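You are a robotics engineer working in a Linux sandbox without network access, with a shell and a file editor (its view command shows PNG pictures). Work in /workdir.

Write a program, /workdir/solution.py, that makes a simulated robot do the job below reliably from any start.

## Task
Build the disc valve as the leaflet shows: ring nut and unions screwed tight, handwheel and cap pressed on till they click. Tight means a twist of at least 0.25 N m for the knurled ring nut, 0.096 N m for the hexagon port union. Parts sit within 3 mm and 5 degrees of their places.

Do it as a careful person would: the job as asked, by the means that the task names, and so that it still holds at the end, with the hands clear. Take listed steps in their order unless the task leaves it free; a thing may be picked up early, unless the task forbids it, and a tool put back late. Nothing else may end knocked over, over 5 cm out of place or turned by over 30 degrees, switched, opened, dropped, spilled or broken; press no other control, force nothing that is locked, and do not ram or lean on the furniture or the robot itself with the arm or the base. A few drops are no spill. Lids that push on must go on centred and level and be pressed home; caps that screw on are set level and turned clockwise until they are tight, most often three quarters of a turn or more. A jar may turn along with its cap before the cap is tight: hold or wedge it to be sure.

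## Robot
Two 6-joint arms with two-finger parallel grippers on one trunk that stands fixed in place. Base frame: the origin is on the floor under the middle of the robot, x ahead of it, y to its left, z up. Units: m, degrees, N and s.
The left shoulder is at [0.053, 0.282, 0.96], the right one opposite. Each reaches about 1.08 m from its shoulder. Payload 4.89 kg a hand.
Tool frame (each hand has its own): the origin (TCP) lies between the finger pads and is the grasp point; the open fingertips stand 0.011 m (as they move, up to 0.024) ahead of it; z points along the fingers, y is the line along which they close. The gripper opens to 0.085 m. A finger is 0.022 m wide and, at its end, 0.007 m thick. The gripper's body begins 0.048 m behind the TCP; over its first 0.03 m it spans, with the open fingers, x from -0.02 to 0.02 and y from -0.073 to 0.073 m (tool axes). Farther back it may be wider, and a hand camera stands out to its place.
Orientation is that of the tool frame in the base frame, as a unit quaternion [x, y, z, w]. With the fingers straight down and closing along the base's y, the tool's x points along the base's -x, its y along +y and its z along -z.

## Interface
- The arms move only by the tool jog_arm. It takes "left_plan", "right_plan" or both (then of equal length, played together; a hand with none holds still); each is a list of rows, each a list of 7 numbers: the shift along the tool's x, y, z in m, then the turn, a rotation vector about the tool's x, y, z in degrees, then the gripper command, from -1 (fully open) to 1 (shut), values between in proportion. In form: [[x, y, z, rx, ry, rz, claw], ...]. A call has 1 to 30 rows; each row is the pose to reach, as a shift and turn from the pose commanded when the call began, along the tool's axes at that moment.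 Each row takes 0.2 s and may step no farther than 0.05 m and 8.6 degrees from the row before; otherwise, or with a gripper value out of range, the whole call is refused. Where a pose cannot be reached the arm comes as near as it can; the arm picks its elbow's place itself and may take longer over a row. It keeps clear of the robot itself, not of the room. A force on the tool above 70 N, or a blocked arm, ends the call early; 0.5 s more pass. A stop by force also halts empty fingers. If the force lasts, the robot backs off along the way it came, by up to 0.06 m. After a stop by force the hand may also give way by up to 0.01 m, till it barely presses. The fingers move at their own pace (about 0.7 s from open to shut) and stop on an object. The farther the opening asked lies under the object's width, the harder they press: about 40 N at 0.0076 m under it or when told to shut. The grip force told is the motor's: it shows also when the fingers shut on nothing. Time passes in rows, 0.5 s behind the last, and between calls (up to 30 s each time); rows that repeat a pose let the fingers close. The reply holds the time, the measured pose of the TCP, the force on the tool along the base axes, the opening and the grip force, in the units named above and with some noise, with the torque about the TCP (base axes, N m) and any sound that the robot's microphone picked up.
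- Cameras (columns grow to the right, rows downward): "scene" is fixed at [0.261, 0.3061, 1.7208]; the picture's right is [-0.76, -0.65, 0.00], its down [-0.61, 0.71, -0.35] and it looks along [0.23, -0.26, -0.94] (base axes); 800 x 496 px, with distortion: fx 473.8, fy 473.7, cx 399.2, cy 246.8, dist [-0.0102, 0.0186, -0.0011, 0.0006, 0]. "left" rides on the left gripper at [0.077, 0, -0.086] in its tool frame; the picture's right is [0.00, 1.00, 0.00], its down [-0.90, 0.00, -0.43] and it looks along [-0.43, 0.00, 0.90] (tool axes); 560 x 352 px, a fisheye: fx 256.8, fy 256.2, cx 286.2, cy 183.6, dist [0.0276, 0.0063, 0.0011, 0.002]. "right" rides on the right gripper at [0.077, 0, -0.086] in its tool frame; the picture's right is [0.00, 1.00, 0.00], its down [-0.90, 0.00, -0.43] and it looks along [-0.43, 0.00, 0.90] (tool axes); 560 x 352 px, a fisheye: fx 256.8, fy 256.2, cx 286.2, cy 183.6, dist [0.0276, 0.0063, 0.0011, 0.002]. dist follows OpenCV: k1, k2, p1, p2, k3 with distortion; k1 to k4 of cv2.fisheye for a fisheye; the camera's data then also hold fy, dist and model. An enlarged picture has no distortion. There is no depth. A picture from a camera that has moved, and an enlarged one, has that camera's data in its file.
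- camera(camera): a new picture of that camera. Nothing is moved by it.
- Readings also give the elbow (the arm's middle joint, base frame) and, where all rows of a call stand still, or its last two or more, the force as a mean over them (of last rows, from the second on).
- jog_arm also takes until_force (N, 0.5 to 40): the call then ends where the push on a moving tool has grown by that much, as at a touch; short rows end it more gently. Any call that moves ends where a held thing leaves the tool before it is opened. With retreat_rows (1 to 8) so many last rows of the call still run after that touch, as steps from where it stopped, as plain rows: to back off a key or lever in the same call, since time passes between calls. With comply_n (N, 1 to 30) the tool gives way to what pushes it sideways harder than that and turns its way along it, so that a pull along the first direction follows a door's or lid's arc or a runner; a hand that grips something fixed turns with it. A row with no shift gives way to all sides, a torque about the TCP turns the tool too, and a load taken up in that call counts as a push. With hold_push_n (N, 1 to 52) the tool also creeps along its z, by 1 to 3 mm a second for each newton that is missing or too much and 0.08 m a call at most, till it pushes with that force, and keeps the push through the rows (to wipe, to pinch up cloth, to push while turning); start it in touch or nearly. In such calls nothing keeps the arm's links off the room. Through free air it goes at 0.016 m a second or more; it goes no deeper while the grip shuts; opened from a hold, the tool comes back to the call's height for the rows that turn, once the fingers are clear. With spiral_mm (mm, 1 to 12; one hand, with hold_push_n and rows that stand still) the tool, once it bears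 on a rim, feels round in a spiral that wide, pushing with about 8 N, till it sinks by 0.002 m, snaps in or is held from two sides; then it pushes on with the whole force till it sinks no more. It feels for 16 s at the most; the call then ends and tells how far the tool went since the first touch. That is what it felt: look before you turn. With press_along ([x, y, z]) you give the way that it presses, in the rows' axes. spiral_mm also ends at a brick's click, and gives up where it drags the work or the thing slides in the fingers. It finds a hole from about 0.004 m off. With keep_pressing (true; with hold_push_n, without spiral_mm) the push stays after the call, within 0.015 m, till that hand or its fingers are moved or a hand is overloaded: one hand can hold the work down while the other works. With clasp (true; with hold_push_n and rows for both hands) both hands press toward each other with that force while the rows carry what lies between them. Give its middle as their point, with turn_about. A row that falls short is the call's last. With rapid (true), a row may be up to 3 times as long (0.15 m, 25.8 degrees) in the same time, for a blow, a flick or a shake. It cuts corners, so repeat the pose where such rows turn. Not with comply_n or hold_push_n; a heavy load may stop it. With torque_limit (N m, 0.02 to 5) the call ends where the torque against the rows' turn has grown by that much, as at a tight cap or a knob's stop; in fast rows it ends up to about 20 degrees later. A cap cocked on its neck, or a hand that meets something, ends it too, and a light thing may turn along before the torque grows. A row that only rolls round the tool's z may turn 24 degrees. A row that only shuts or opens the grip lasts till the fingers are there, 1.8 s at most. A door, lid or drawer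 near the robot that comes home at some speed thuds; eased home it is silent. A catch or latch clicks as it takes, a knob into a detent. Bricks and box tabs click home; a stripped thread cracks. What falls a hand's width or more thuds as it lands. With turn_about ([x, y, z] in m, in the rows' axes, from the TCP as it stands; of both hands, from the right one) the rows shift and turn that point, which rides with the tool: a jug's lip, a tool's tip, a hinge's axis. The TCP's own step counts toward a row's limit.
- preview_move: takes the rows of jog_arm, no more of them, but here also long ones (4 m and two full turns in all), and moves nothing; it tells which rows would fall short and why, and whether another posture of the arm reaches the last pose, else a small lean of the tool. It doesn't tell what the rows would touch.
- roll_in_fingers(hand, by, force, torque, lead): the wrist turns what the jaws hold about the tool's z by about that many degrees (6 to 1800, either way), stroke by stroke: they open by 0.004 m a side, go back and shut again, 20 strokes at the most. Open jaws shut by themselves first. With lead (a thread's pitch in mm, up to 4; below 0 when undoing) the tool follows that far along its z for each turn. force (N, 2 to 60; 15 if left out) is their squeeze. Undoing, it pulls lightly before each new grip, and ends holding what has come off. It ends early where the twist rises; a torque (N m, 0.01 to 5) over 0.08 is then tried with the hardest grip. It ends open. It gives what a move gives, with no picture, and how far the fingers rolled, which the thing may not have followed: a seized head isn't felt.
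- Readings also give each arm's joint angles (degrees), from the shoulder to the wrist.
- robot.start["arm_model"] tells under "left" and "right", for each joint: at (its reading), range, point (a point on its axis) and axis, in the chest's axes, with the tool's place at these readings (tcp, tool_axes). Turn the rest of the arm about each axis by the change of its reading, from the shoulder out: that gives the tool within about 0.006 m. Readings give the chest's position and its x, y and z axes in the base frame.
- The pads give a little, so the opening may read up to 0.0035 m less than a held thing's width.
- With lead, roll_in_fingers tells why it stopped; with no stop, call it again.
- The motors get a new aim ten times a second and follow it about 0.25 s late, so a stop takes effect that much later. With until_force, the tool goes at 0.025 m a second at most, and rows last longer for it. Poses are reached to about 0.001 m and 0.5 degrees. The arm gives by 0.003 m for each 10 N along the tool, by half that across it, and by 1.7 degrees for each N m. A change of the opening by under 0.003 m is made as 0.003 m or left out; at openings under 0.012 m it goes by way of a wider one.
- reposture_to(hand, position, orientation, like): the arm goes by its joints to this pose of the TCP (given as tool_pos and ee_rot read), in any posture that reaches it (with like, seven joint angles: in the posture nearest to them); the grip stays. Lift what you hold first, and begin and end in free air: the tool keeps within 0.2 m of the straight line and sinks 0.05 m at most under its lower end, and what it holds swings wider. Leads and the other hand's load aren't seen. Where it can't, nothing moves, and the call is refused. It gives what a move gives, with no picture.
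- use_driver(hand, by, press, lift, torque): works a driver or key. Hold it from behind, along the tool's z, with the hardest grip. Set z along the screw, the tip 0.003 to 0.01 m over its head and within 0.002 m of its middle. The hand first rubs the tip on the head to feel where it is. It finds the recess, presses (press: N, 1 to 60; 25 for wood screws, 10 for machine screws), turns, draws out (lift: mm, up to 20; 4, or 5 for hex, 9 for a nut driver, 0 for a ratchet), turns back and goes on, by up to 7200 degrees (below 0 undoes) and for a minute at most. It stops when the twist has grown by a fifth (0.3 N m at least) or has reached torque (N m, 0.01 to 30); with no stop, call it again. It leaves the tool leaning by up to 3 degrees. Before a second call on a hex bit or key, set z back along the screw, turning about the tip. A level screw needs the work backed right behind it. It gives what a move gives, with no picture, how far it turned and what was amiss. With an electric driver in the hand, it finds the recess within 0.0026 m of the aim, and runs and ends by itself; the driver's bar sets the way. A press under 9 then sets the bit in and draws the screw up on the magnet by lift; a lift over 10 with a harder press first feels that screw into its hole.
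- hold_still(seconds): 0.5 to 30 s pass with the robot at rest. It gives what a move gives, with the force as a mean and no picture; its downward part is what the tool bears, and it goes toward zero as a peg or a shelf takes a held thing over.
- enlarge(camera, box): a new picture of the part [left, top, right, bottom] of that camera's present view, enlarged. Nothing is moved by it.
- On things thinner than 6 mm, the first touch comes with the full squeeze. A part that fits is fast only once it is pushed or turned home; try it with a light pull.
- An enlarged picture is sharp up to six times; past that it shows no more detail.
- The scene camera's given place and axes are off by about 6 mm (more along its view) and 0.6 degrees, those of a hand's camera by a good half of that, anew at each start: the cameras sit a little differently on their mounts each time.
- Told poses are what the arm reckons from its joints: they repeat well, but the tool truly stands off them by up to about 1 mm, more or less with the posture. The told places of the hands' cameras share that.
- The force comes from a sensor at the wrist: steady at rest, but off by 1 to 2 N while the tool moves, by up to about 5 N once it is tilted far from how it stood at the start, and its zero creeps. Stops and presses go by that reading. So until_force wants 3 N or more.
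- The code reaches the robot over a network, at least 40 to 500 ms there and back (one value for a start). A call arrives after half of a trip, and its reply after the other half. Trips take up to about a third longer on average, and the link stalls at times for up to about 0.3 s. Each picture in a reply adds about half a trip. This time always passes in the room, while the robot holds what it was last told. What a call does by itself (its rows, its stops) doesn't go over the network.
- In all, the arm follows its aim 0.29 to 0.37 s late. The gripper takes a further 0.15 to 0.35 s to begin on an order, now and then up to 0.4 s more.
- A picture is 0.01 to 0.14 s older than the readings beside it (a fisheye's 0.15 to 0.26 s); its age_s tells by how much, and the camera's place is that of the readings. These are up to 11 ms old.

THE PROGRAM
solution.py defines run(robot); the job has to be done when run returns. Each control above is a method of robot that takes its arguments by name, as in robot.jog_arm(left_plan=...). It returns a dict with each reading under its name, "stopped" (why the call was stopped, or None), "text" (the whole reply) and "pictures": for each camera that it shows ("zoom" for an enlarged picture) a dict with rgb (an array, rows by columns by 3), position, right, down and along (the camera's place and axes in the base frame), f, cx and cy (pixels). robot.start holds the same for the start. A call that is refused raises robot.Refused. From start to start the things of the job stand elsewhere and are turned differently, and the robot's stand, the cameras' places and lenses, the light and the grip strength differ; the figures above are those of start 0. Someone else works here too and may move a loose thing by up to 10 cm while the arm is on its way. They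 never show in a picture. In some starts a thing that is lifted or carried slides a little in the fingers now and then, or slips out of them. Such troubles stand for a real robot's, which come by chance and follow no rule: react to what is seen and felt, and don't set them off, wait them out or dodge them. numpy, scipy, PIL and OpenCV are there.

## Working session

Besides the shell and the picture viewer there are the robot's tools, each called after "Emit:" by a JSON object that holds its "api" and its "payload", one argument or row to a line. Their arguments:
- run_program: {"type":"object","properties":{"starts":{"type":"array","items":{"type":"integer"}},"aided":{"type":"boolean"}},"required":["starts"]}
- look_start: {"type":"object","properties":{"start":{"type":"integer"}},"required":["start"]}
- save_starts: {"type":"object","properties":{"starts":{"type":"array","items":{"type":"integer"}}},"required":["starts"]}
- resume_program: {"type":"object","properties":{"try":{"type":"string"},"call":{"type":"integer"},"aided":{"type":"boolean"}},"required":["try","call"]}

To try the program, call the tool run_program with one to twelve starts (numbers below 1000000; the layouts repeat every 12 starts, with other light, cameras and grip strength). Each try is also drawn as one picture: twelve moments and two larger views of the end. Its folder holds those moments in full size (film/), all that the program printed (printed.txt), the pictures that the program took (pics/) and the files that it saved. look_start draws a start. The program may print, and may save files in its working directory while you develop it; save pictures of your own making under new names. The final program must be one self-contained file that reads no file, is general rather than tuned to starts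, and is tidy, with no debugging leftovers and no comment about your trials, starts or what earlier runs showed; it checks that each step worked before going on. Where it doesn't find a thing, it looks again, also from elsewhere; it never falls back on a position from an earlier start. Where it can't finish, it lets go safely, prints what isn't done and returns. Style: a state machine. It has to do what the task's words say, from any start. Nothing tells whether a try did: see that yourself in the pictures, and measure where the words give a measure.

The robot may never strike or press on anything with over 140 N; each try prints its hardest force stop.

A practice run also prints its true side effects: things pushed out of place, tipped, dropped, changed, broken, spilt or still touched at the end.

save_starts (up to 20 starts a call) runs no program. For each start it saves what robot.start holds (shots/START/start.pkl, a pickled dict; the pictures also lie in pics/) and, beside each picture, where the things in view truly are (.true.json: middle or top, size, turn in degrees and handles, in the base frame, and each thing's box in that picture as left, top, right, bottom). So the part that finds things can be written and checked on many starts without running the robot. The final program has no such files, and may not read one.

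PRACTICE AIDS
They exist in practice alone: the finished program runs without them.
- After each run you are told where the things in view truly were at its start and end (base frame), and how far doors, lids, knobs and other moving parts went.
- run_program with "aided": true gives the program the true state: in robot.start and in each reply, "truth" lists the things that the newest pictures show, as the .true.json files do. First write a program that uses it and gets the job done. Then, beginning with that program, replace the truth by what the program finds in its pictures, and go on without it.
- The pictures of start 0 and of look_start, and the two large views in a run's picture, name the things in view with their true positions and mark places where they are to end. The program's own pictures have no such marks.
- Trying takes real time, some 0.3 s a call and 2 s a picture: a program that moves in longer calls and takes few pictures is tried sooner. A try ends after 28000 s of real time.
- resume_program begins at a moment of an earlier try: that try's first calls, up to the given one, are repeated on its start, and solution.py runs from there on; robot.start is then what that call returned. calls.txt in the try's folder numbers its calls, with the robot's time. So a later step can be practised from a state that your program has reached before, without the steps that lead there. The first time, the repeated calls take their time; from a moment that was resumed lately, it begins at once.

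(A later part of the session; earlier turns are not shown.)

```bash
cd /workdir && cat runs/022_start0/log.txt | cut -c1-220 | head -330
```

```text
   0.0 == find_body seat call 0 real 0 rss 119
  10.5     stock eaflet 70, e body 63, e case 83,  board 63,  board 60, dwheel LOST, bonnet LOST,  gauge LOST, ng nut LOST, seat LOST, pindle LOST, earing LOST,  gauge LOST, cap LOST,  union LOST,  union LOST
  10.5     f001
  10.5 == calibrate seat call 7 real 21 rss 280
  21.9     calibrate 0.64 [ 0.9 -1.3  1.9] f002
  24.1     calibrate 0.77 [ 0.  -0.4  0.3] f003
  27.0     calibrate 0.75 [ 2.3 -2.9  2.2] f004
  31.4     calibrate 0.61 [-4.6 -6.1  0.7] f005
  38.5     calibrate 0.69 [ 4.6 -8.8  1.6] f006
  38.5     mount [ 74.5  -3.7 -82.3] [514.5  50.  739.5] rms 0.27
  38.5 == survey seat call 17 real 55 rss 280
  47.4     stock eaflet 54, e body 61, e case 63,  board 56,  board 45, dwheel 41, bonnet LOST,  gauge LOST, ng nut 54, seat LOST, pindle 51, earing LOST,  gauge LOST, cap 45,  union 23,  union LOST
  47.4     f007
  47.4 == survey seat call 27 real 107 rss 392
  87.5     stock eaflet 41, e body 42, e case 50,  board 52,  board 46, dwheel 47, bonnet LOST,  gauge LOST, ng nut LOST, seat LOST, pindle 50, earing LOST,  gauge 40, cap 47,  union 24,  union LOST
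  87.5     f008
  87.5 == survey seat call 37 real 204 rss 449
 125.1     stock eaflet 49, e body 58, e case 76,  board 71,  board 44, dwheel 56, bonnet 67,  gauge LOST, ng nut 71, seat 64, pindle 56, earing 67,  gauge LOST, cap 53,  union 44,  union 29
 125.1     f009
 125.1 == inspect seat call 47 real 263 rss 460
 149.7     close 0.69 f010 moved [ 0.4  1.9 -1.8] tilt 0 foot 16.7  true d[ 0.  -0.   0.2] tilt 0
 149.7     plan w36+14 lean 0 fit
 149.7 == pick seat call 51 real 287 rss 460
 153.7     pick 0.78 [-0.1  0.2 -0.1] f011
 157.5     feel False [ 0.1 -0.2 -0.9] F [-0.9 -0.1  0. ]
 159.6 == place seat call 56 real 301 rss 460
 162.7     held True 0.66 f012 [-0.6 -0.1  0.5] 0.3 deg w 36.0  true d[ 0.  -0.  -0.2] tilt 0
 162.7     body True 0.66 f013 [ 0.3  2.5 -0.1] 45.9  true d[ 0.5  0.  -0.5] tilt 0
 166.8     feel False [ 0.2 -0.2  0.2] F [-0.5 -0.6  1.8]
 169.4 == check seat call 63 real 319 rss 460
 170.9     body True 0.70 f014 [ 0.1 -0.1 -0.2] 45.9  true d[ 0.6 -0.1 -0.5] tilt 0
 170.9     part True 0.74 f015 [-0.4 -0.  16.2] tilt 0.5 spin -2  true d[ 0.3 -0.4 -0.3] tilt 0
 170.9 == inspect spindle call 66 real 325 rss 460
 176.8     close 0.57 f016 moved [ 0.3  1.1 -1.9] tilt 0 foot 8.7  true d[ 0.  -0.8  0.2] tilt 0
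 176.8     plan w12+14 lean 0 fit
 176.8 == pick spindle call 70 real 333 rss 460
 180.5     pick 0.57 [0.1 0.2 0. ] f017
 184.3     feel False [ 0.1  0.  -0.6] F [-0.2 -1.3  0.7]
 185.8 == place spindle call 75 real 344 rss 460
 189.8     held True 0.50 f018 [-1.2 -0.2  1. ] 0.4 deg w 12.0  true d[-0.2  0.5 -0.6] tilt 0
 189.8     body True 0.66 f019 [ 0.1  0.1 -0.2] 45.9  true d[ 0.6  0.  -0.5] tilt 0
 196.5    ! jog_arm stopped in row 9 (left hand): the force on the tool changed by as much as was asked; the commanded pose now li
 196.5     feel True [ 0.  -0.3  1.7] F [-0.6 -0.1  0.6]
 199.2 == check spindle call 82 real 369 rss 460
 201.9     body True 0.74 f020 [ 0.3 -0.7 -0.1] 45.9  true d[-0.  -0.6 -0.5] tilt 0
 201.9     part True 0.75 f021 [-0.4 -0.2 18. ] tilt 0.3 spin -1  true d[-0.2  0.1 -0.5] tilt 0
 201.9 == inspect bearing call 85 real 377 rss 460
 207.4     close 0.67 f022 moved [ 0.   2.4 -1.5] tilt 0 foot 16.1  true d[-0.4 -0.1 -0.4] tilt 0
 207.4     plan w17+14 lean 0 fit
 207.4 == pick bearing call 89 real 384 rss 460
 211.0     pick 0.67 [-0.1  0.4 -0. ] f023
 214.9     feel False [-0.4  0.2  0.4] F [-0.8  0.4  0.8]
 216.5 == place bearing call 94 real 395 rss 460
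 220.2     held True 0.58 f024 [-0.8 -0.   0.2] 0.3 deg w 16.8  true d[-0.7  0.5 -0.5] tilt 0
 220.2     body True 0.69 f025 [-0.2  0.3 -0.1] 45.9  true d[-0.2 -0.4 -0.5] tilt 0
 225.3    ! jog_arm stopped in row 9 (left hand): the force on the tool changed by as much as was asked; the commanded pose now li
 225.3     feel True [ 0.3 -0.4 34.6] F [-1.1 -0.5 -0.3]
 226.9 == place bearing call 100 real 414 rss 460
 228.4     held True 0.61 f026 [-0.2  0.   0.1] 2.6 deg w 16.8  true d[-0.5  0.5 -1.3] tilt 3
 228.4     body True 0.71 f027 [-0.  -0.  -0.2] 45.9  true d[-0.3 -0.4 -0.5] tilt 0
 235.5     feel False [ 0.2  0.2 -0.3] F [-1.1 -0.7  0. ]
 238.2 == check bearing call 107 real 437 rss 460
 240.7     body True 0.72 f028 [ 0.3 -0.1 -0.1] 45.9  true d[ 0.   0.5 -0.5] tilt 0
 240.7     part True 0.80 f029 [ 0.1 -0.2 29.7] tilt 0.2 spin -1  true d[ 0.2  0.5 -0.9] tilt 0
 240.7 == inspect bonnet call 110 real 444 rss 460
 246.5     close 0.65 f030 moved [ 0.4  1.9 -1.4] tilt 0 foot 17.0  true d[-0.  -0.3 -0. ] tilt 0
 246.5     plan w24+14 lean 0 fit
 246.5 == pick bonnet call 114 real 451 rss 460
 250.2     pick 0.74 [-0.4  0.  -0.3] f031
 253.8     feel False [-0.   0.2  0.3] F [-1.  -0.5  0.6]
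 255.2 == place bonnet call 119 real 461 rss 460
 259.5     held True 0.69 f032 [-0.5 -0.3  0.6] 0.2 deg w 24.0  true d[-0.1  0.8 -0.4] tilt 0
 259.5     body True 0.66 f033 [-0.  -0.2 -0.1] 45.9  true d[-0.   0.3 -0.5] tilt 0
 267.1    ! jog_arm stopped in row 19 (left hand): the force on the tool changed by as much as was asked; the commanded pose now l
 267.1     feel True [-0.1  0.2  2.1] F [-0.8 -1.   0.1]
 269.6 == check bonnet call 126 real 486 rss 460
 272.1     body True 0.71 f034 [-0.  -0.  -0.1] 45.9  true d[-0.   0.3 -0.5] tilt 0
 272.1     part True 0.82 f035 [-0.1 -0.2 32.6] tilt 0.4 spin -0  true d[-0.   0.3 -0.4] tilt 0
 272.1 == inspect ring nut call 129 real 493 rss 460
 278.1     close 0.73 f036 moved [-0.7  3.5 -2.2] tilt 0 foot -0.1  true d[-0.1 -0.2 -0.6] tilt 0
 278.1     plan w54+14 lean 0 fit
 278.1 == pick ring nut call 133 real 500 rss 461
 281.9     pick 0.80 [-0.3 -0.   0.1] f037
 285.7     feel False [ 0.4 -0.4  0.2] F [-0.8  0.   0.1]
 288.0 == place ring nut call 138 real 514 rss 461
 292.5     held True 0.66 f038 [-0.1 -0.3 -0.1] 0.4 deg w 54.0  true d[ 0.2 -0.2 -0.2] tilt 0
 292.5     body True 0.60 f039 [ 0.1 -0.  -0. ] 45.9  true d[ 0.   0.3 -0.5] tilt 0
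 299.6     feel False [ 0.2 -0.3  2.1] F [-2.3  0.8  4.7]
 310.3     place True yaw -236.0>-172.1 z 59.2 F [-0.5 -0.7  2.6] T 0.050 w 54.0
 313.2 == check ring nut call 147 real 572 rss 461
 324.1     body True 0.68 f040 [-0.  -0.6 -0.2] 45.8  true d[ 0.  -0.3 -0.5] tilt 0
 324.1     part True 0.81 f041 [-0.  -0.1 36.5] tilt 0.5 spin 1  true d[ 0.1 -0.3  0. ] tilt 0
 324.1 == screw ring nut call 151 real 586 rss 461
 331.9     feel False [-0.3 -0.2  0.6] F [-0.4 -0.8  0.4]
 341.3     screw True yaw -236.1>-176.1 z 59.0 F [-0.2  1.   3.1] T 0.060 w 54.0
 348.0     body True 0.69 f042 [ 0.1  0.2 -0.1] 45.5  true d[ 0.1 -0.1 -0.5] tilt 0
 348.0     part True 0.67 f043 [ 0.  -0.1 35.1] tilt 0.5 spin 2  true d[ 0.2 -0.1 -0.3] tilt 0
 351.9     feel False [-0.1  0.2  0.4] F [-1.  -0.6  0.2]
 360.0     screw True yaw -235.9>-176.0 z 57.0 F [-0.5 -1.3  3.3] T 0.050 w 53.6
 366.9     body True 0.67 f044 [-0.8 -0.1 -0.2] 44.5  true d[ 0.3 -0.2 -0.5] tilt 0
 366.9     part True 0.60 f045 [ 0.  -0.1 33.8] tilt 0.4 spin -4  true d[ 0.4 -0.2 -0.7] tilt 0
 370.6     feel False [-0.1 -0.4  0.6] F [-0.2  0.1  0.1]
 381.5    ! jog_arm stopped in row 30 (left hand): the torque grew by the amount asked; the commanded pose is now the measured one
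 381.5     screw False yaw -235.9>-70.3 z 55.7 F [-2.9  0.4  5.7] T -0.130 w 53.6
 387.3     body True 0.68 f046 [-0.6 -0.3 -0. ] 42.7  true d[-0.3  0.5 -0.5] tilt 0
 387.3     part True 0.63 f047 [ 0.  -0.1 33.2] tilt 0.4 spin -2  true d[-0.2  0.5 -0.2] tilt 0
 387.3 == tighten ring nut call 180 real 753 rss 461
 396.0    ! jog_arm stopped in row 4 (left hand): the force on the tool changed by as much as was asked; the commanded pose now li
 396.0     feel True [ 0.3 -0.4  4.1] F [-1.3 -0.5  0.4]
 398.3     bear_down True yaw -227.2>-227.2 z 70.2 F [-5.3  3.1 19.9] T -0.040 w 34.4
 400.5     bear_down True yaw -227.2>-227.2 z 70.1 F [-8.3  4.8 43.6] T -0.010 w 35.2
 402.8     bear_down True yaw -227.2>-227.2 z 70.1 F [-4.   1.3 44.7] T -0.070 w 35.2
 404.4     twist_until True yaw -227.2>-229.9 z 70.1 F [-4.2 -0.1 45.5] T 0.270 w 35.2
 406.1     twist_until True yaw -229.9>-232.8 z 70.1 F [-2.7  0.3 43.8] T 0.460 w 35.2
 407.7     twist_until True yaw -232.8>-235.3 z 70.0 F [-3.5  0.6 45.5] T 0.580 w 35.2
 409.1    ! jog_arm stopped in row 3 (left hand): the held thing left the tool; the commanded pose is now the measured one
 409.1     short glide rise [20.8  1.2]
 409.1 == check ring nut call 191 real 808 rss 462
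 411.8     body True 0.70 f048 [-0.  -0.4 -0.2] 42.8  true d[-0.3  0.1 -0.5] tilt 0
 411.8     part True 0.82 f049 [-0.1 -0.1 33.1] tilt 0.5 spin -2  true d[-0.3 -0.  -0.3] tilt 0
 411.8 == inspect port union call 194 real 815 rss 462
 418.5     close 0.46 f050 moved [-1.1  2.5 -2.7] tilt 90 foot -0.1  true d[ 0.5 -0.6  0.4] tilt 90
 418.5     plan w20+14 lean 50 rest tilt 0
 418.5 == pick port union call 198 real 825 rss 462
 427.8     pick 0.50 [-0.2  0.6 -0.1] f051
 431.4     feel False [ 0.4 -0.3  0.3] F [ 0.9 -0.8 -1.1]
 433.0 == set_down port union call 203 real 841 rss 462
 437.9     held True 0.61 f052 [-0.2 -0.2  0.8] 0.2 deg w 19.6  true d[ 0.3 -0.  -0.6] tilt 0
 441.8    ! jog_arm stopped in row 5 (left hand): the force on the tool changed by as much as was asked; the commanded pose now li
 441.8     feel True [-0.1 -0.4  2.6] F [-1.7 -0.7  0. ]
 445.1 == inspect port union call 209 real 863 rss 462
 450.3     close 0.62 f053 moved [-0.2  0.8 -0. ] tilt 0 foot 16.6  true d[-0.5  0.5  0.5] tilt 0
 450.3     plan w13+14 lean 0 fit
 450.3 == pick port union call 213 real 872 rss 462
 453.9     pick 0.68 [-0.1 -0.1 -0. ] f054
 457.5     feel False [ 0.3 -0.4 -0.1] F [-0.4 -0.3  0.2]
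 459.1 == place port union call 218 real 882 rss 462
 465.5     held True 0.55 f055 [-0.6 -0.2  0.7] 0.2 deg w 12.4  true d[ 0.   0.6 -0.2] tilt 0
 465.5     body True 0.66 f056 [-0.   0.3 -0.3] 42.7  true d[-0.3  0.4 -0.5] tilt 0
 470.2    ! jog_arm stopped in row 3 (left hand): the force on the tool changed by as much as was asked; the commanded pose now li
 470.2     feel True [ 0.1 -0.3  1.7] F [-1.1  0.2  1. ]
 480.7     place True yaw -241.7>-177.9 z 64.6 F [-1.2 -0.5  3.3] T 0.010 w 12.4
 483.4 == check port union call 227 real 933 rss 462
 494.4     body True 0.69 f057 [ 0.1 -0.7 -0.3] 42.8  true d[-0.2 -0.3 -0.5] tilt 0
 494.4     part True 0.77 f058 [-54.    0.2  21.2] tilt 0.1 spin 50  true d[ 0.1  0.1 -0.9] tilt 0
 494.4 == screw port union call 231 real 948 rss 462
 502.1     feel False [-0.4 -0.4 -0.1] F [-0.7  0.   0.4]
 509.6     screw True yaw -242.1>-181.9 z 62.9 F [1.3 1.5 2.9] T 0.010 w 12.4
 516.8     body True 0.61 f059 [-0.3 -0.4 -0.3] 43.2  true d[-0.5  0.3 -0.5] tilt 0
 516.8     part True 0.63 f060 [-53.7   0.1  20.1] tilt 0.1 spin 50  true d[ 0.3  0.6 -0.9] tilt 0
 521.6     feel False [ 0.3  0.8 -0.4] F [-1.1 -0.4  0.2]
 527.9     screw True yaw -241.8>-182.2 z 61.7 F [-2.1 -1.2  2.3] T 0.010 w 12.4
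 535.1     body True 0.66 f061 [-0.   0.1 -0.2] 42.8  true d[-0.5  0.4 -0.5] tilt 0
 535.1     part True 0.63 f062 [-54.   -0.   19.3] tilt 0.3 spin 50  true d[-0.1 -0.3 -0.7] tilt 0
 539.6     feel False [0.4 0.3 0.4] F [-0.1 -0.7 -0.2]
 546.6     screw True yaw -241.8>-181.8 z 61.5 F [-2.2 -0.8  5.6] T 0.010 w 12.4
 554.2     body True 0.60 f063 [ 0.3  0.2 -0.3] 42.8  true d[-0.2  0.6 -0.5] tilt 0
 554.2     part True 0.64 f064 [-53.8   0.   17.9] tilt 0.3 spin -9  true d[ 0.3  0.1 -1.2] tilt 0
 558.9     feel False [-0.5 -0.  -0.1] F [ 0.3 -0.2  0.1]
 568.9    ! jog_arm stopped in row 5 (left hand): the torque grew by the amount asked; the commanded pose is now the measured one
 568.9     screw False yaw -241.8>-112.2 z 59.8 F [-0.6 -0.6  0.4] T -0.110 w 12.4
 575.1     body True 0.68 f065 [-0.1  0.  -0.3] 42.7  true d[-0.2  0.6 -0.5] tilt 0
 575.1     part True 0.60 f066 [-54.  -0.  17.] tilt 0.3 spin 62  true d[ 0.1  0.  -1. ] tilt 0
 575.1 == tighten port union call 269 real 1108 rss 463
 592.1     feel False [-0.1  0.2  0.9] F [-0.7  0.   0.6]
 595.2     twist_until True yaw -135.5>-137.5 z 50.7 F [-1.2 -0.3 -0. ] T 0.090 w 16.8
 596.9     twist_until True yaw -137.5>-139.5 z 50.6 F [-0.3 -0.4 -0.1] T 0.100 w 16.8
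 598.6     twist_until True yaw -139.5>-141.5 z 50.6 F [-0.2  0.1 -0. ] T 0.120 w 16.8
 600.2     twist_until True yaw -141.5>-143.5 z 50.6 F [-0.1 -0.7  0.4] T 0.120 w 16.8
 601.9     twist_until True yaw -143.5>-145.3 z 50.6 F [-0.6 -0.4  0.3] T 0.130 w 16.8
 603.6     twist_until True yaw -145.3>-147.6 z 50.6 F [-0.4 -0.6 -0.3] T 0.140 w 16.8
 606.2 == check port union call 283 real 1152 rss 463
 616.6     body True 0.73 f067 [-0.  -0.2 -0.2] 42.7  true d[-0.3  0.4 -0.5] tilt 0
 616.6     part True 0.75 f068 [-54.1   0.1  17.1] tilt 0.3 spin 50  true d[-0.1 -0.2 -0.9] tilt 0
 616.6 == inspect port union call 287 real 1166 rss 463
 624.8     close 0.24 f069 moved [17.2 13.7 -2.6] tilt 22 foot 0.2  true d[250.5 100.5   5.3] tilt 90
 624.8 TROUBLE the port union is not where it was
 624.8 == recover port union call 291 real 1177 rss 464
 632.7 == survey port union call 294 real 1184 rss 464
 644.6     stock eaflet 54, e body 56, e case 63,  board 66,  board 45, dwheel LOST,  gauge LOST,  gauge 34, cap LOST,  union LOST
 644.6     f070
 644.6 == survey port union call 304 real 1230 rss 465
 679.9     stock eaflet 38, e body LOST, e case 49,  board 52,  board 49, dwheel LOST,  gauge LOST,  gauge LOST, cap 46,  union 24
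 679.9     f071
 679.9 == survey port union call 314 real 1326 rss 477
 717.6     stock eaflet 51, e body 61, e case 75,  board 73,  board 45, dwheel 66,  gauge LOST,  gauge LOST, cap 46,  union 28
 717.6     f072
 717.6 == inspect port union call 324 real 1378 rss 490
 735.2     close 0.17 f073 moved [-14.7   9.4   3. ] tilt 50 foot 0.0  true d[296.9  94.9   3.5] tilt 90
 735.2 TROUBLE the port union is not where it was
 735.2 == recover port union call 328 real 1397 rss 490
 741.9 == survey port union call 331 real 1403 rss 490
 755.5     stock eaflet 62, e body 48, e case 46,  board 61,  board LOST, dwheel LOST,  gauge 41,  gauge 38, cap 42,  union 30
 755.5     f074
 755.5 == inspect port union call 342 real 1475 rss 490
 792.3     close 0.20 f075 moved [-1.  -4.1 -3.7] tilt 147 foot 0.9  true d[ 41.1 -16.6   5.7] tilt 90
 792.3 TROUBLE the port union is not where it was
 792.3 == recover port union call 346 real 1508 rss 490
 799.7 == survey port union call 349 real 1514 rss 490
 820.0     stock eaflet 53, e body 52, e case 61,  board 61,  board 53, dwheel LOST,  gauge LOST,  gauge 37, cap LOST,  union 23
 820.0     f076
 820.0 == inspect port union call 361 real 1569 rss 490
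 866.1     close 0.13 f077 moved [-22.2  14.9  10.8] tilt 90 foot 16.2  true d[-249.4 -226.6   -6.3] tilt 0
 866.1 TROUBLE the port union is not where it was
 866.1 == recover port union call 367 real 1600 rss 490
 871.7     short glide rise [10.9  0. ]
 872.7     short glide rise [30.  0.]
 872.7 == survey port union call 370 real 1604 rss 490
 881.5     stock eaflet 49, e body 68, e case 75,  board 71,  board 42, dwheel 61,  gauge LOST,  gauge 36, cap 56,  union 45
 881.5     f078
 881.5 == inspect port union call 380 real 1629 rss 490
 899.2     close 0.49 f079 moved [-2.8  1.2  0.5] tilt 90 foot 0.2  true d[-0.4  0.2  0.3] tilt 90
 899.2     plan w27+14 lean 0 rest tilt 90
 899.2 == pick port union call 384 real 1646 rss 490
 913.7     pick 0.54 [ 0.   0.2 -0.2] f080
 916.8    ! jog_arm stopped in row 10 (left hand): the force on the tool changed by as much as was asked; the commanded pose now l
 916.8     feel True [ 0.1  0.2 11.8] F [-0.6 -0.5  0.5]
 916.8 TROUBLE the fingers met something above the port union
 916.8 == recover port union call 389 real 1660 rss 490
 920.9 == survey port union call 392 real 1663 rss 490
 932.9     stock eaflet 53, e body 53, e case 62,  board 63,  board 42, dwheel LOST,  gauge LOST,  gauge LOST, cap LOST,  union 38
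 932.9     f081
 932.9 == inspect port union call 402 real 1696 rss 490
 955.3     close 0.48 f082 moved [-1.7  0.6 -9.6] tilt 90 foot -0.3  true d[-0.5  0.1 -0.2] tilt 90
 955.3     plan w27+14 lean 0 rest tilt 90
 955.3 == pick port union call 406 real 1715 rss 490
 962.8     pick 0.55 [ 0.2 -0.1 -0.1] f083
 966.6     feel False [-0. -0.  0.] F [-0.8 -0.8 -0.3]
 968.2 == set_down port union call 410 real 1726 rss 490
 972.7     held True 0.65 f084 [-0.9 -0.1  0.8] 0.4 deg w 26.8  true d[-0.4 -1.1 -1.5] tilt 91
 977.9    ! jog_arm stopped in row 5 (left hand): the force on the tool changed by as much as was asked; the commanded pose now li
 977.9     feel True [-0.  -0.2  0.7] F [0.1 0.  0.5]
 981.3 == inspect port union call 416 real 1747 rss 490
 985.6     close 0.49 f085 moved [-0.8 -0.7  0.9] tilt 90 foot 16.2  true d[0.3 0.  0.7] tilt 90
 985.6     plan w20+14 lean 35 rest tilt 0
 985.6 == pick port union call 420 real 1757 rss 490
1000.5     pick 0.62 [-0.2  0.  -0.3] f086
1004.3     feel False [ 0.1 -0.   0.1] F [-0.6 -0.6 -0.7]
1006.0 == set_down port union call 426 real 1773 rss 490
1010.2     held True 0.73 f087 [-0.1 -0.3  0.4] 0.4 deg w 19.6  true d[ 0.4 -0.1 -0.2] tilt 0
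1014.2    ! jog_arm stopped in row 5 (left hand): the force on the tool changed by as much as was asked; the commanded pose now li
1014.2     feel True [-0.2  0.5  2.3] F [-2.3 -1.8 -0.3]
1017.5 == inspect port union call 432 real 1789 rss 490
1022.3     close 0.58 f088 moved [-0.1 -0.2  0.3] tilt 0 foot 16.6  true d[-0.1  0.2  0.6] tilt 0
1022.3     plan w13+14 lean 0 fit
1022.3 == pick port union call 436 real 1796 rss 490
1026.0     pick 0.68 [-0.1  0.  -0.1] f089
1029.9     feel False [ 0.4 -0.2  0. ] F [-1.2 -0.7 -0.2]
1031.5 == place port union call 441 real 1806 rss 490
1035.5     held True 0.55 f090 [-0.9 -0.2  1.2] 1.2 deg w 12.4  true d[ 0.2  0.5 -0.6] tilt 1
1035.5     body True 0.64 f091 [-0.4 -1.4  0.2] 42.6  true d[-0.3  0.5 -0.5] tilt 0
1041.3     feel False [0.4 0.1 1.6] F [-1.6  0.2  3.7]
1050.5     place True yaw -232.0>-167.9 z 65.2 F [-1.4 -1.1  2.5] T 0.000 w 12.4
1053.2 == check port union call 450 real 1857 rss 490
1064.0     body True 0.62 f092 [0.5 0.3 0. ] 42.5  true d[ 0.2 -0.2 -0.5] tilt 0
1064.0     part True 0.73 f093 [54.1  0.  21.4] tilt 0.5 spin -1  true d[ 0.   0.4 -0.6] tilt 0
1064.0 == screw port union call 454 real 1870 rss 490
1071.3     feel False [ 0.2 -0.1  0.5] F [-0.4 -0.3  0.4]
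1077.6     screw True yaw -232.0>-172.0 z 63.6 F [1.6 0.2 4.3] T -0.020 w 12.4
1084.3     body True 0.65 f094 [0.2 0.2 0.1] 42.2  true d[ 0.4  0.  -0.5] tilt 0
1084.3     part True 0.66 f095 [54.   0.  20.3] tilt 0.5 spin -1  true d[ 0.2  0.4 -0.8] tilt 0
1088.9     feel False [-0.1  0.   0.1] F [-1.3 -0.5  0.3]
1095.5     screw True yaw -231.7>-171.9 z 61.8 F [0.  0.2 3.4] T 0.000 w 12.4
1102.2     body True 0.68 f096 [-0.2  0.2  0.2] 42.2  true d[ 0.2  0.2 -0.5] tilt 0
1102.2     part True 0.70 f097 [54.   0.1 19.2] tilt 0.2 spin -1  true d[ 0.1  0.6 -0.8] tilt 0
1106.8     feel False [ 0.1 -0.4 -0.3] F [-0.4 -0.7  0.9]
1114.1     screw True yaw -232.1>-172.1 z 60.8 F [-0.5  0.5  3.6] T 0.000 w 12.4
1120.8     body True 0.66 f098 [0.2 0.1 0.2] 42.4  true d[ 0.4  0.3 -0.5] tilt 0
1120.8     part True 0.65 f099 [53.9  0.2 18. ] tilt 0.3 spin 59  true d[ 0.   0.8 -1. ] tilt 0
1125.4     feel False [ 0.1 -0.2  0.1] F [-0.5  0.4  0.1]
1135.7    ! jog_arm stopped in row 5 (left hand): the torque grew by the amount asked; the commanded pose is now the measured one
1135.7     screw False yaw -232.3>-98.0 z 60.4 F [0.1 0.3 0.6] T -0.100 w 12.4
1141.9     body True 0.67 f100 [-0.2  0.3  0.2] 42.3  true d[ 0.1  0.6 -0.5] tilt 0
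1141.9     part True 0.61 f101 [54.  -0.  17.3] tilt 0.6 spin 14  true d[-0.   0.1 -0.7] tilt 0
1141.9 == tighten port union call 492 real 2020 rss 491
1153.3     feel False [ 0.2 -0.4 -0.3] F [-1.5  0.1  0.8]
1156.5     twist_until True yaw 56.3>54.3 z 49.5 F [-1.2 -0.5 -0.4] T 0.050 w 16.8
1158.1     twist_until True yaw 54.3>52.4 z 49.5 F [-0.5 -0.8  0.4] T 0.080 w 16.8
1159.8     twist_until True yaw 52.4>50.6 z 49.5 F [-0.6 -0.3  0.6] T 0.070 w 16.8
1161.4     twist_until True yaw 50.6>48.7 z 49.5 F [-0.3 -0.8 -0.1] T 0.100 w 16.8
1163.1     twist_until True yaw 48.7>46.7 z 49.5 F [-0.2 -1.1  0.2] T 0.130 w 16.8
1164.8     twist_until True yaw 46.7>44.7 z 49.5 F [-1.  -0.8 -0.1] T 0.110 w 16.8
1166.4     twist_until True yaw 44.7>42.7 z 49.5 F [-0.8 -0.8  0.7] T 0.100 w 16.8
1168.0     twist_until True yaw 42.7>40.7 z 49.5 F [-1.  -0.9  0.1] T 0.150 w 16.8
1169.7     twist_until True yaw 40.7>38.6 z 49.5 F [-0.2 -0.2  0.4] T 0.140 w 16.8
1171.3     twist_until True yaw 38.6>36.7 z 49.5 F [-0.8 -0.7  0.4] T 0.130 w 16.8
1173.0     twist_until True yaw 36.7>34.6 z 49.5 F [ 0.2 -0.7  0.7] T 0.140 w 16.8
1176.3 == check port union call 510 real 2074 rss 491
1181.0     body True 0.61 f102 [-1.2  1.4 -0.1] 39.9  true d[-0.1  0.  -0.5] tilt 0
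1181.0     part True 0.74 f103 [54.   0.1 17.2] tilt 0.1 spin -5  true d[-0.6 -0.3 -0.8] tilt 0
1181.0 == survey handwheel call 513 real 2083 rss 491
1192.0     stock eaflet 54, e body 62, e case 63,  board 62,  board 48, dwheel LOST,  gauge LOST,  gauge LOST, cap LOST
1192.0     f104
1192.0 == survey handwheel call 523 real 2115 rss 492
1216.6     stock eaflet 39, e body LOST, e case 50,  board 50,  board 52, dwheel LOST,  gauge LOST,  gauge 40, cap 45
1216.6     f105
1216.6 == survey handwheel call 533 real 2177 rss 493
1254.5     stock eaflet 45, e body 58, e case 74,  board 74,  board 50, dwheel 64,  gauge LOST,  gauge LOST, cap 45
1254.5     f106
1254.5 == inspect handwheel call 543 real 2218 rss 493
1268.9     close 0.68 f107 moved [-0.1  2.  -2.2] tilt 0 foot 16.4  true d[-0.3  0.3  0.4] tilt 0
1268.9     plan w42+14 lean 0 fit
1268.9 == pick handwheel call 547 real 2229 rss 493
1272.6     pick 0.68 [ 0.   0.3 -0.3] f108
1276.5     feel False [-0.1 -0.3  0.1] F [-1.1 -0.5  0.7]
1278.6 == place handwheel call 552 real 2239 rss 493
1282.7     held True 0.61 f109 [-0.8  0.   0.6] 0.5 deg w 42.0  true d[-0.6  0.3 -0.3] tilt 0
1282.7     body True 0.59 f110 [ 0.3  2.3 -0.2] 39.8  true d[ 0.3  0.1 -0.5] tilt 0
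1287.9    ! jog_arm stopped in row 6 (left hand): the force on the tool changed by as much as was asked; the commanded pose now li
1287.9     feel True [0. 0. 2.] F [-1.6  0.   1.6]
1290.5 == check handwheel call 559 real 2256 rss 493
1293.0     body True 0.64 f111 [ 0.1 -0.4 -0.3] 39.8  true d[ 0.4 -0.3 -0.5] tilt 0
1293.0     part True 0.84 f112 [-0.2  0.3 73.1] tilt 0.3 spin -15  true d[-0.  -0.1 -1. ] tilt 0
1293.0 == press handwheel call 562 real 2262 rss 493
1301.5    ! jog_arm stopped in row 4 (left hand): the force on the tool changed by as much as was asked; the commanded pose now li
1301.5     feel True [ 0.  -0.4  4.6] F [-0.6 -0.1  1.3]
1303.7     bear_down True yaw -230.1>-230.1 z 115.7 F [-3.5  1.6 14.8] T -0.020 w 28.1
1306.0    ! jog_arm  heard: snap
1306.0     bear_down True yaw -230.1>-230.1 z 114.4 F [-5.3  2.5 31.2] T -0.010 w 28.8
1308.2     bear_down True yaw -230.1>-230.1 z 114.4 F [-5.5  2.5 33.1] T 0.000 w 28.8
1309.6     short glide rise [13.6  0. ]
1309.6 == check handwheel call 570 real 2290 rss 493
1312.1     body True 0.65 f113 [ 0.1 -0.1 -0.2] 39.9  true d[ 0.5 -0.4 -0.5] tilt 0
1312.1     part True 0.81 f114 [-0.3  0.4 71.9] tilt 0.3 spin -15  true d[-0.  -0.2 -1.1] tilt 0
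1312.1 == inspect cap call 573 real 2297 rss 493
1319.5     close 0.49 f115 moved [-21.6  -4.9  -9.8] tilt 97 foot -10.7  true d[220.9  56.4  -6.7] tilt 0
1319.5 TROUBLE the cap is not where it was
1319.5 == recover cap call 577 real 2305 rss 493
1324.9 == survey cap call 580 real 2308 rss 493
1336.8     stock eaflet 52, e body 58, e case 62,  board 64,  board 49,  gauge LOST,  gauge LOST, cap LOST
```

```bash
cd /workdir && free -m && cat dev/c3.py dev/lib.py && ls runs/022_start0 | head -20 && ls runs/022_start0/pics | head -30 && head -c 1500 runs/022_start0/calls.txt
```

```text
               total        used        free      shared  buff/cache   available
Mem:            3984         304        3736          13         136        3680
Swap:              0           0           0
exec(open('/workdir/dev/data.py').read())
marks=np.array([[-60, 0, 24], [60, 0, 24], [0, 25, 24], [0, -25, 24]]) * MM
def solve(mount,S,F,withE):
    thing=S[0][0]@mount@S[0][1]; thing=Pose(turn(UP,heading(thing.R[:,0])),thing.p)
    def parts(x):
        E=Rotation.from_rotvec([x[9],x[10],0]).as_matrix()
        if withE: return mount.nudged(x[:6]),thing.nudged(np.r_[x[6:9],0,0,x[11]]),E
        return mount.nudged(x[:6]),thing.nudged(x[6:]),np.eye(3)
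    def misses(x):
        M,T,E=parts(x); g=[((Pose(E@t.R,t.p)@M@s)@marks-T@marks).ravel() for t,s in S]
        return np.concatenate(g+[.05*x[:3],.03*x[3:6]])/MM
    a=optimize.least_squares(misses,np.zeros(12),loss='soft_l1',f_scale=.3,x_scale=MM); M,T,E=parts(a.x)
    far=[]
    for t,s in F:
        C=Pose(E@t.R,t.p)@M; d=C.R@(s@marks).mean(0); q=C.p+d*((T@marks).mean(0)[2]-C.p[2])/d[2]; far.append((q-(T@marks).mean(0))[:2]*1000)
    return 'rms %.2f far %.1f %.1f gap %.1f z %.1f E %.2f'%(np.sqrt(np.mean(a.fun**2)),norm(far[0]),norm(far[1]),norm(far[0]-far[1]),T.p[2]*1000,angle(E@UP,UP))
for i in map(int,sys.argv[1].split(',')):
    D=load(i); B=D['B']; told_m=Pose(*D['told']); S=[];S2=[];F=[];F2=[]
    for p in D['cal']:
        tool=Pose(camera_of(p).R@told_m.R.T,p['tool'][1])
        v=View(p['rgb'],p['f'],(p['cx'],p['cy']),tool@D['M'],[(gripper(.085),tool)])
        Q,sc=refine(BODY.shape,B,[v],[2]+FINE,[20,20,20,3,3,3]); S.append((tool,v.camera.inv@Q)); S2.append((camera_of(p)@told_m.inv,v.camera.inv@Q))
    for Sv in D['survey']:
        p=Sv[1]; tool=Pose(camera_of(p).R@told_m.R.T,p['tool'][1])
        v=mosaic(D,Sv[1:],B.p,.15); Q,sc=refine(BODY.shape,Pose(turn(UP,heading(B.R[:,0])),B.p),[v],[3,2,1,.6],[20,20,.1,.02,.02,3]); s=(tool@D['M']).inv@Q
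        F.append((tool,s)); F2.append((camera_of(p)@told_m.inv,s))
    # is tool_pos - camera position rigid + const?
    P=D['cal']+[Sv[1] for Sv in D['survey']]+[c[2] for c in D['close']]
    A=np.vstack([np.hstack([camera_of(p).R,np.eye(3)]) for p in P]); y=np.concatenate([p['tool'][1]-np.array(p['position']) for p in P])
    x=np.linalg.lstsq(A,y,rcond=None)[0]; r=(y-A@x).reshape(-1,3)*1000
    print(i,'const',np.round(x[3:]*1000,2),'resid',np.round(r.std(0),2),np.round(np.abs(r).max(),2))
    print('   tool:',solve(told_m,S,F,0),'|E',solve(told_m,S,F,1)); print('   cam: ',solve(told_m,S2,F2,0),'|E',solve(told_m,S2,F2,1))
import glob,pickle,sys,time,json
exec(''.join(open(f).read() for f in sorted(glob.glob('/workdir/src/*.py'))))
sys.path.insert(0,'/workdir/dev'); from mont import mont
np.set_printoptions(precision=4,suppress=True,linewidth=200)
def told(s): return Pose(Rotation.from_matrix(np.stack([s['right'],s['down'],s['along']],1)).as_matrix(),s['position'])
def mkview(s,cam,bl=()): return View(s['rgb'],s['f'],(s['cx'],s['cy']),cam,bl)
def draw(view,shape,pose,scale=1,im=None,text=None):
    if im is None: im=cv2.resize(np.ascontiguousarray(view.rgb[...,::-1]).clip(0,255).astype(np.uint8),None,fx=scale,fy=scale,interpolation=cv2.INTER_CUBIC)
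    pts,n=view.visible_edges(shape,pose,())
    if len(pts):
        _,w=view.match(pts,n,1.5); px=view.project(pts)
        for p,k in zip(px,w):
            cv2.circle(im,tuple(np.round(((p+.5)*scale-.5)*16).astype(int)),14,(0,255,0) if k>0.3 else (255,0,255),-1,cv2.LINE_AA,4)
    if text: cv2.putText(im,text,(5,20),0,.6,(0,255,255),2)
    return im
calls.txt
f001.jpg
f002.jpg
f003.jpg
f004.jpg
f005.jpg
f006.jpg
f007.jpg
f008.jpg
f009.jpg
f010.jpg
f011.jpg
f012.jpg
f013.jpg
f014.jpg
f015.jpg
f016.jpg
f017.jpg
f018.jpg
f019.jpg
000_left.json
000_left.png
000_right.json
000_right.png
000_scene.json
000_scene.png
003_scene.json
003_scene.png
008_zoom.json
008_zoom.png
011_zoom.json
011_zoom.png
013_zoom.json
013_zoom.png
016_zoom.json
016_zoom.png
018_zoom.json
018_zoom.png
021_zoom.json
021_zoom.png
023_zoom.json
023_zoom.png
024_zoom.json
024_zoom.png
025_zoom.json
025_zoom.png
026_zoom.json
026_zoom.png
029_zoom.json
029_zoom.png
1 1.8 s jog_arm
2 3.8 s jog_arm
3 4.0 s camera
4 5.2 s jog_arm
5 7.8 s jog_arm
6 10.5 s jog_arm
7 10.7 s enlarge
8 21.9 s jog_arm
9 22.0 s enlarge
10 24.1 s jog_arm
11 24.3 s enlarge
12 27.0 s jog_arm
13 27.1 s enlarge
14 31.4 s jog_arm
15 31.6 s enlarge
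16 38.5 s jog_arm
17 38.6 s enlarge
18 42.2 s jog_arm
19 42.4 s enlarge
20 42.7 s enlarge
21 42.9 s enlarge
22 43.2 s enlarge
23 47.4 s jog_arm
24 47.6 s enlarge
25 47.9 s enlarge
26 48.2 s enlarge
27 48.5 s enlarge
28 81.6 s jog_arm
29 81.8 s enlarge
30 82.0 s enlarge
31 82.3 s enlarge
32 82.5 s enlarge
33 87.5 s jog_arm
34 87.7 s enlarge
35 88.0 s enlarge
36 88.2 s enlarge
37 88.5 s enlarge
38 121.2 s jog_arm
39 121.3 s enlarge
40 121.6 s enlarge
41 121.8 s enlarge
42 122.1 s enlarge
43 125.1 s jog_arm
44 125.2 s enlarge
45 125.5 s enlarge
46 125.7 s enlarge
47 126.0 s enlarge
48 147.3 s jog_arm
49 147.5 s enlarge
50 149.7 s jog_arm
51 149.9 s enlarge
52 152.1 s jog_arm
53 153.7 s jog_arm
54 153.9 s enlarge
55 157.5 s jog_arm
56 159.6 s jog_arm
57 162.7 s jog_arm
58 162.9 s enlarge
59 163.2 s enlarge
60 165.3 s jog_arm
61 166.8 s jog_arm
62 168.2 s jog_arm
63 169.4 s jog_arm
64 170.9 s jog_arm
65 171.1 s enlarge
66 171.9 s enlarge
67 174.5 s jog_arm
68 174.6 s enlarge
69 176.8 s jog_arm
70 177.0 s enlarge
71 178.8 s jog_arm
72 180.5 s jog_arm
73 180.6 s enlarge
74 184.3 s jog_arm
75 185.8 s jog_arm
76 189.8 s jog_arm
77 190.0 s enlarge
78 191.6 s enlarge
79 193.6 s jog_arm
80 196.5 s jog_arm
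81 197.9 s jog_arm
82 199.2 s jo
```

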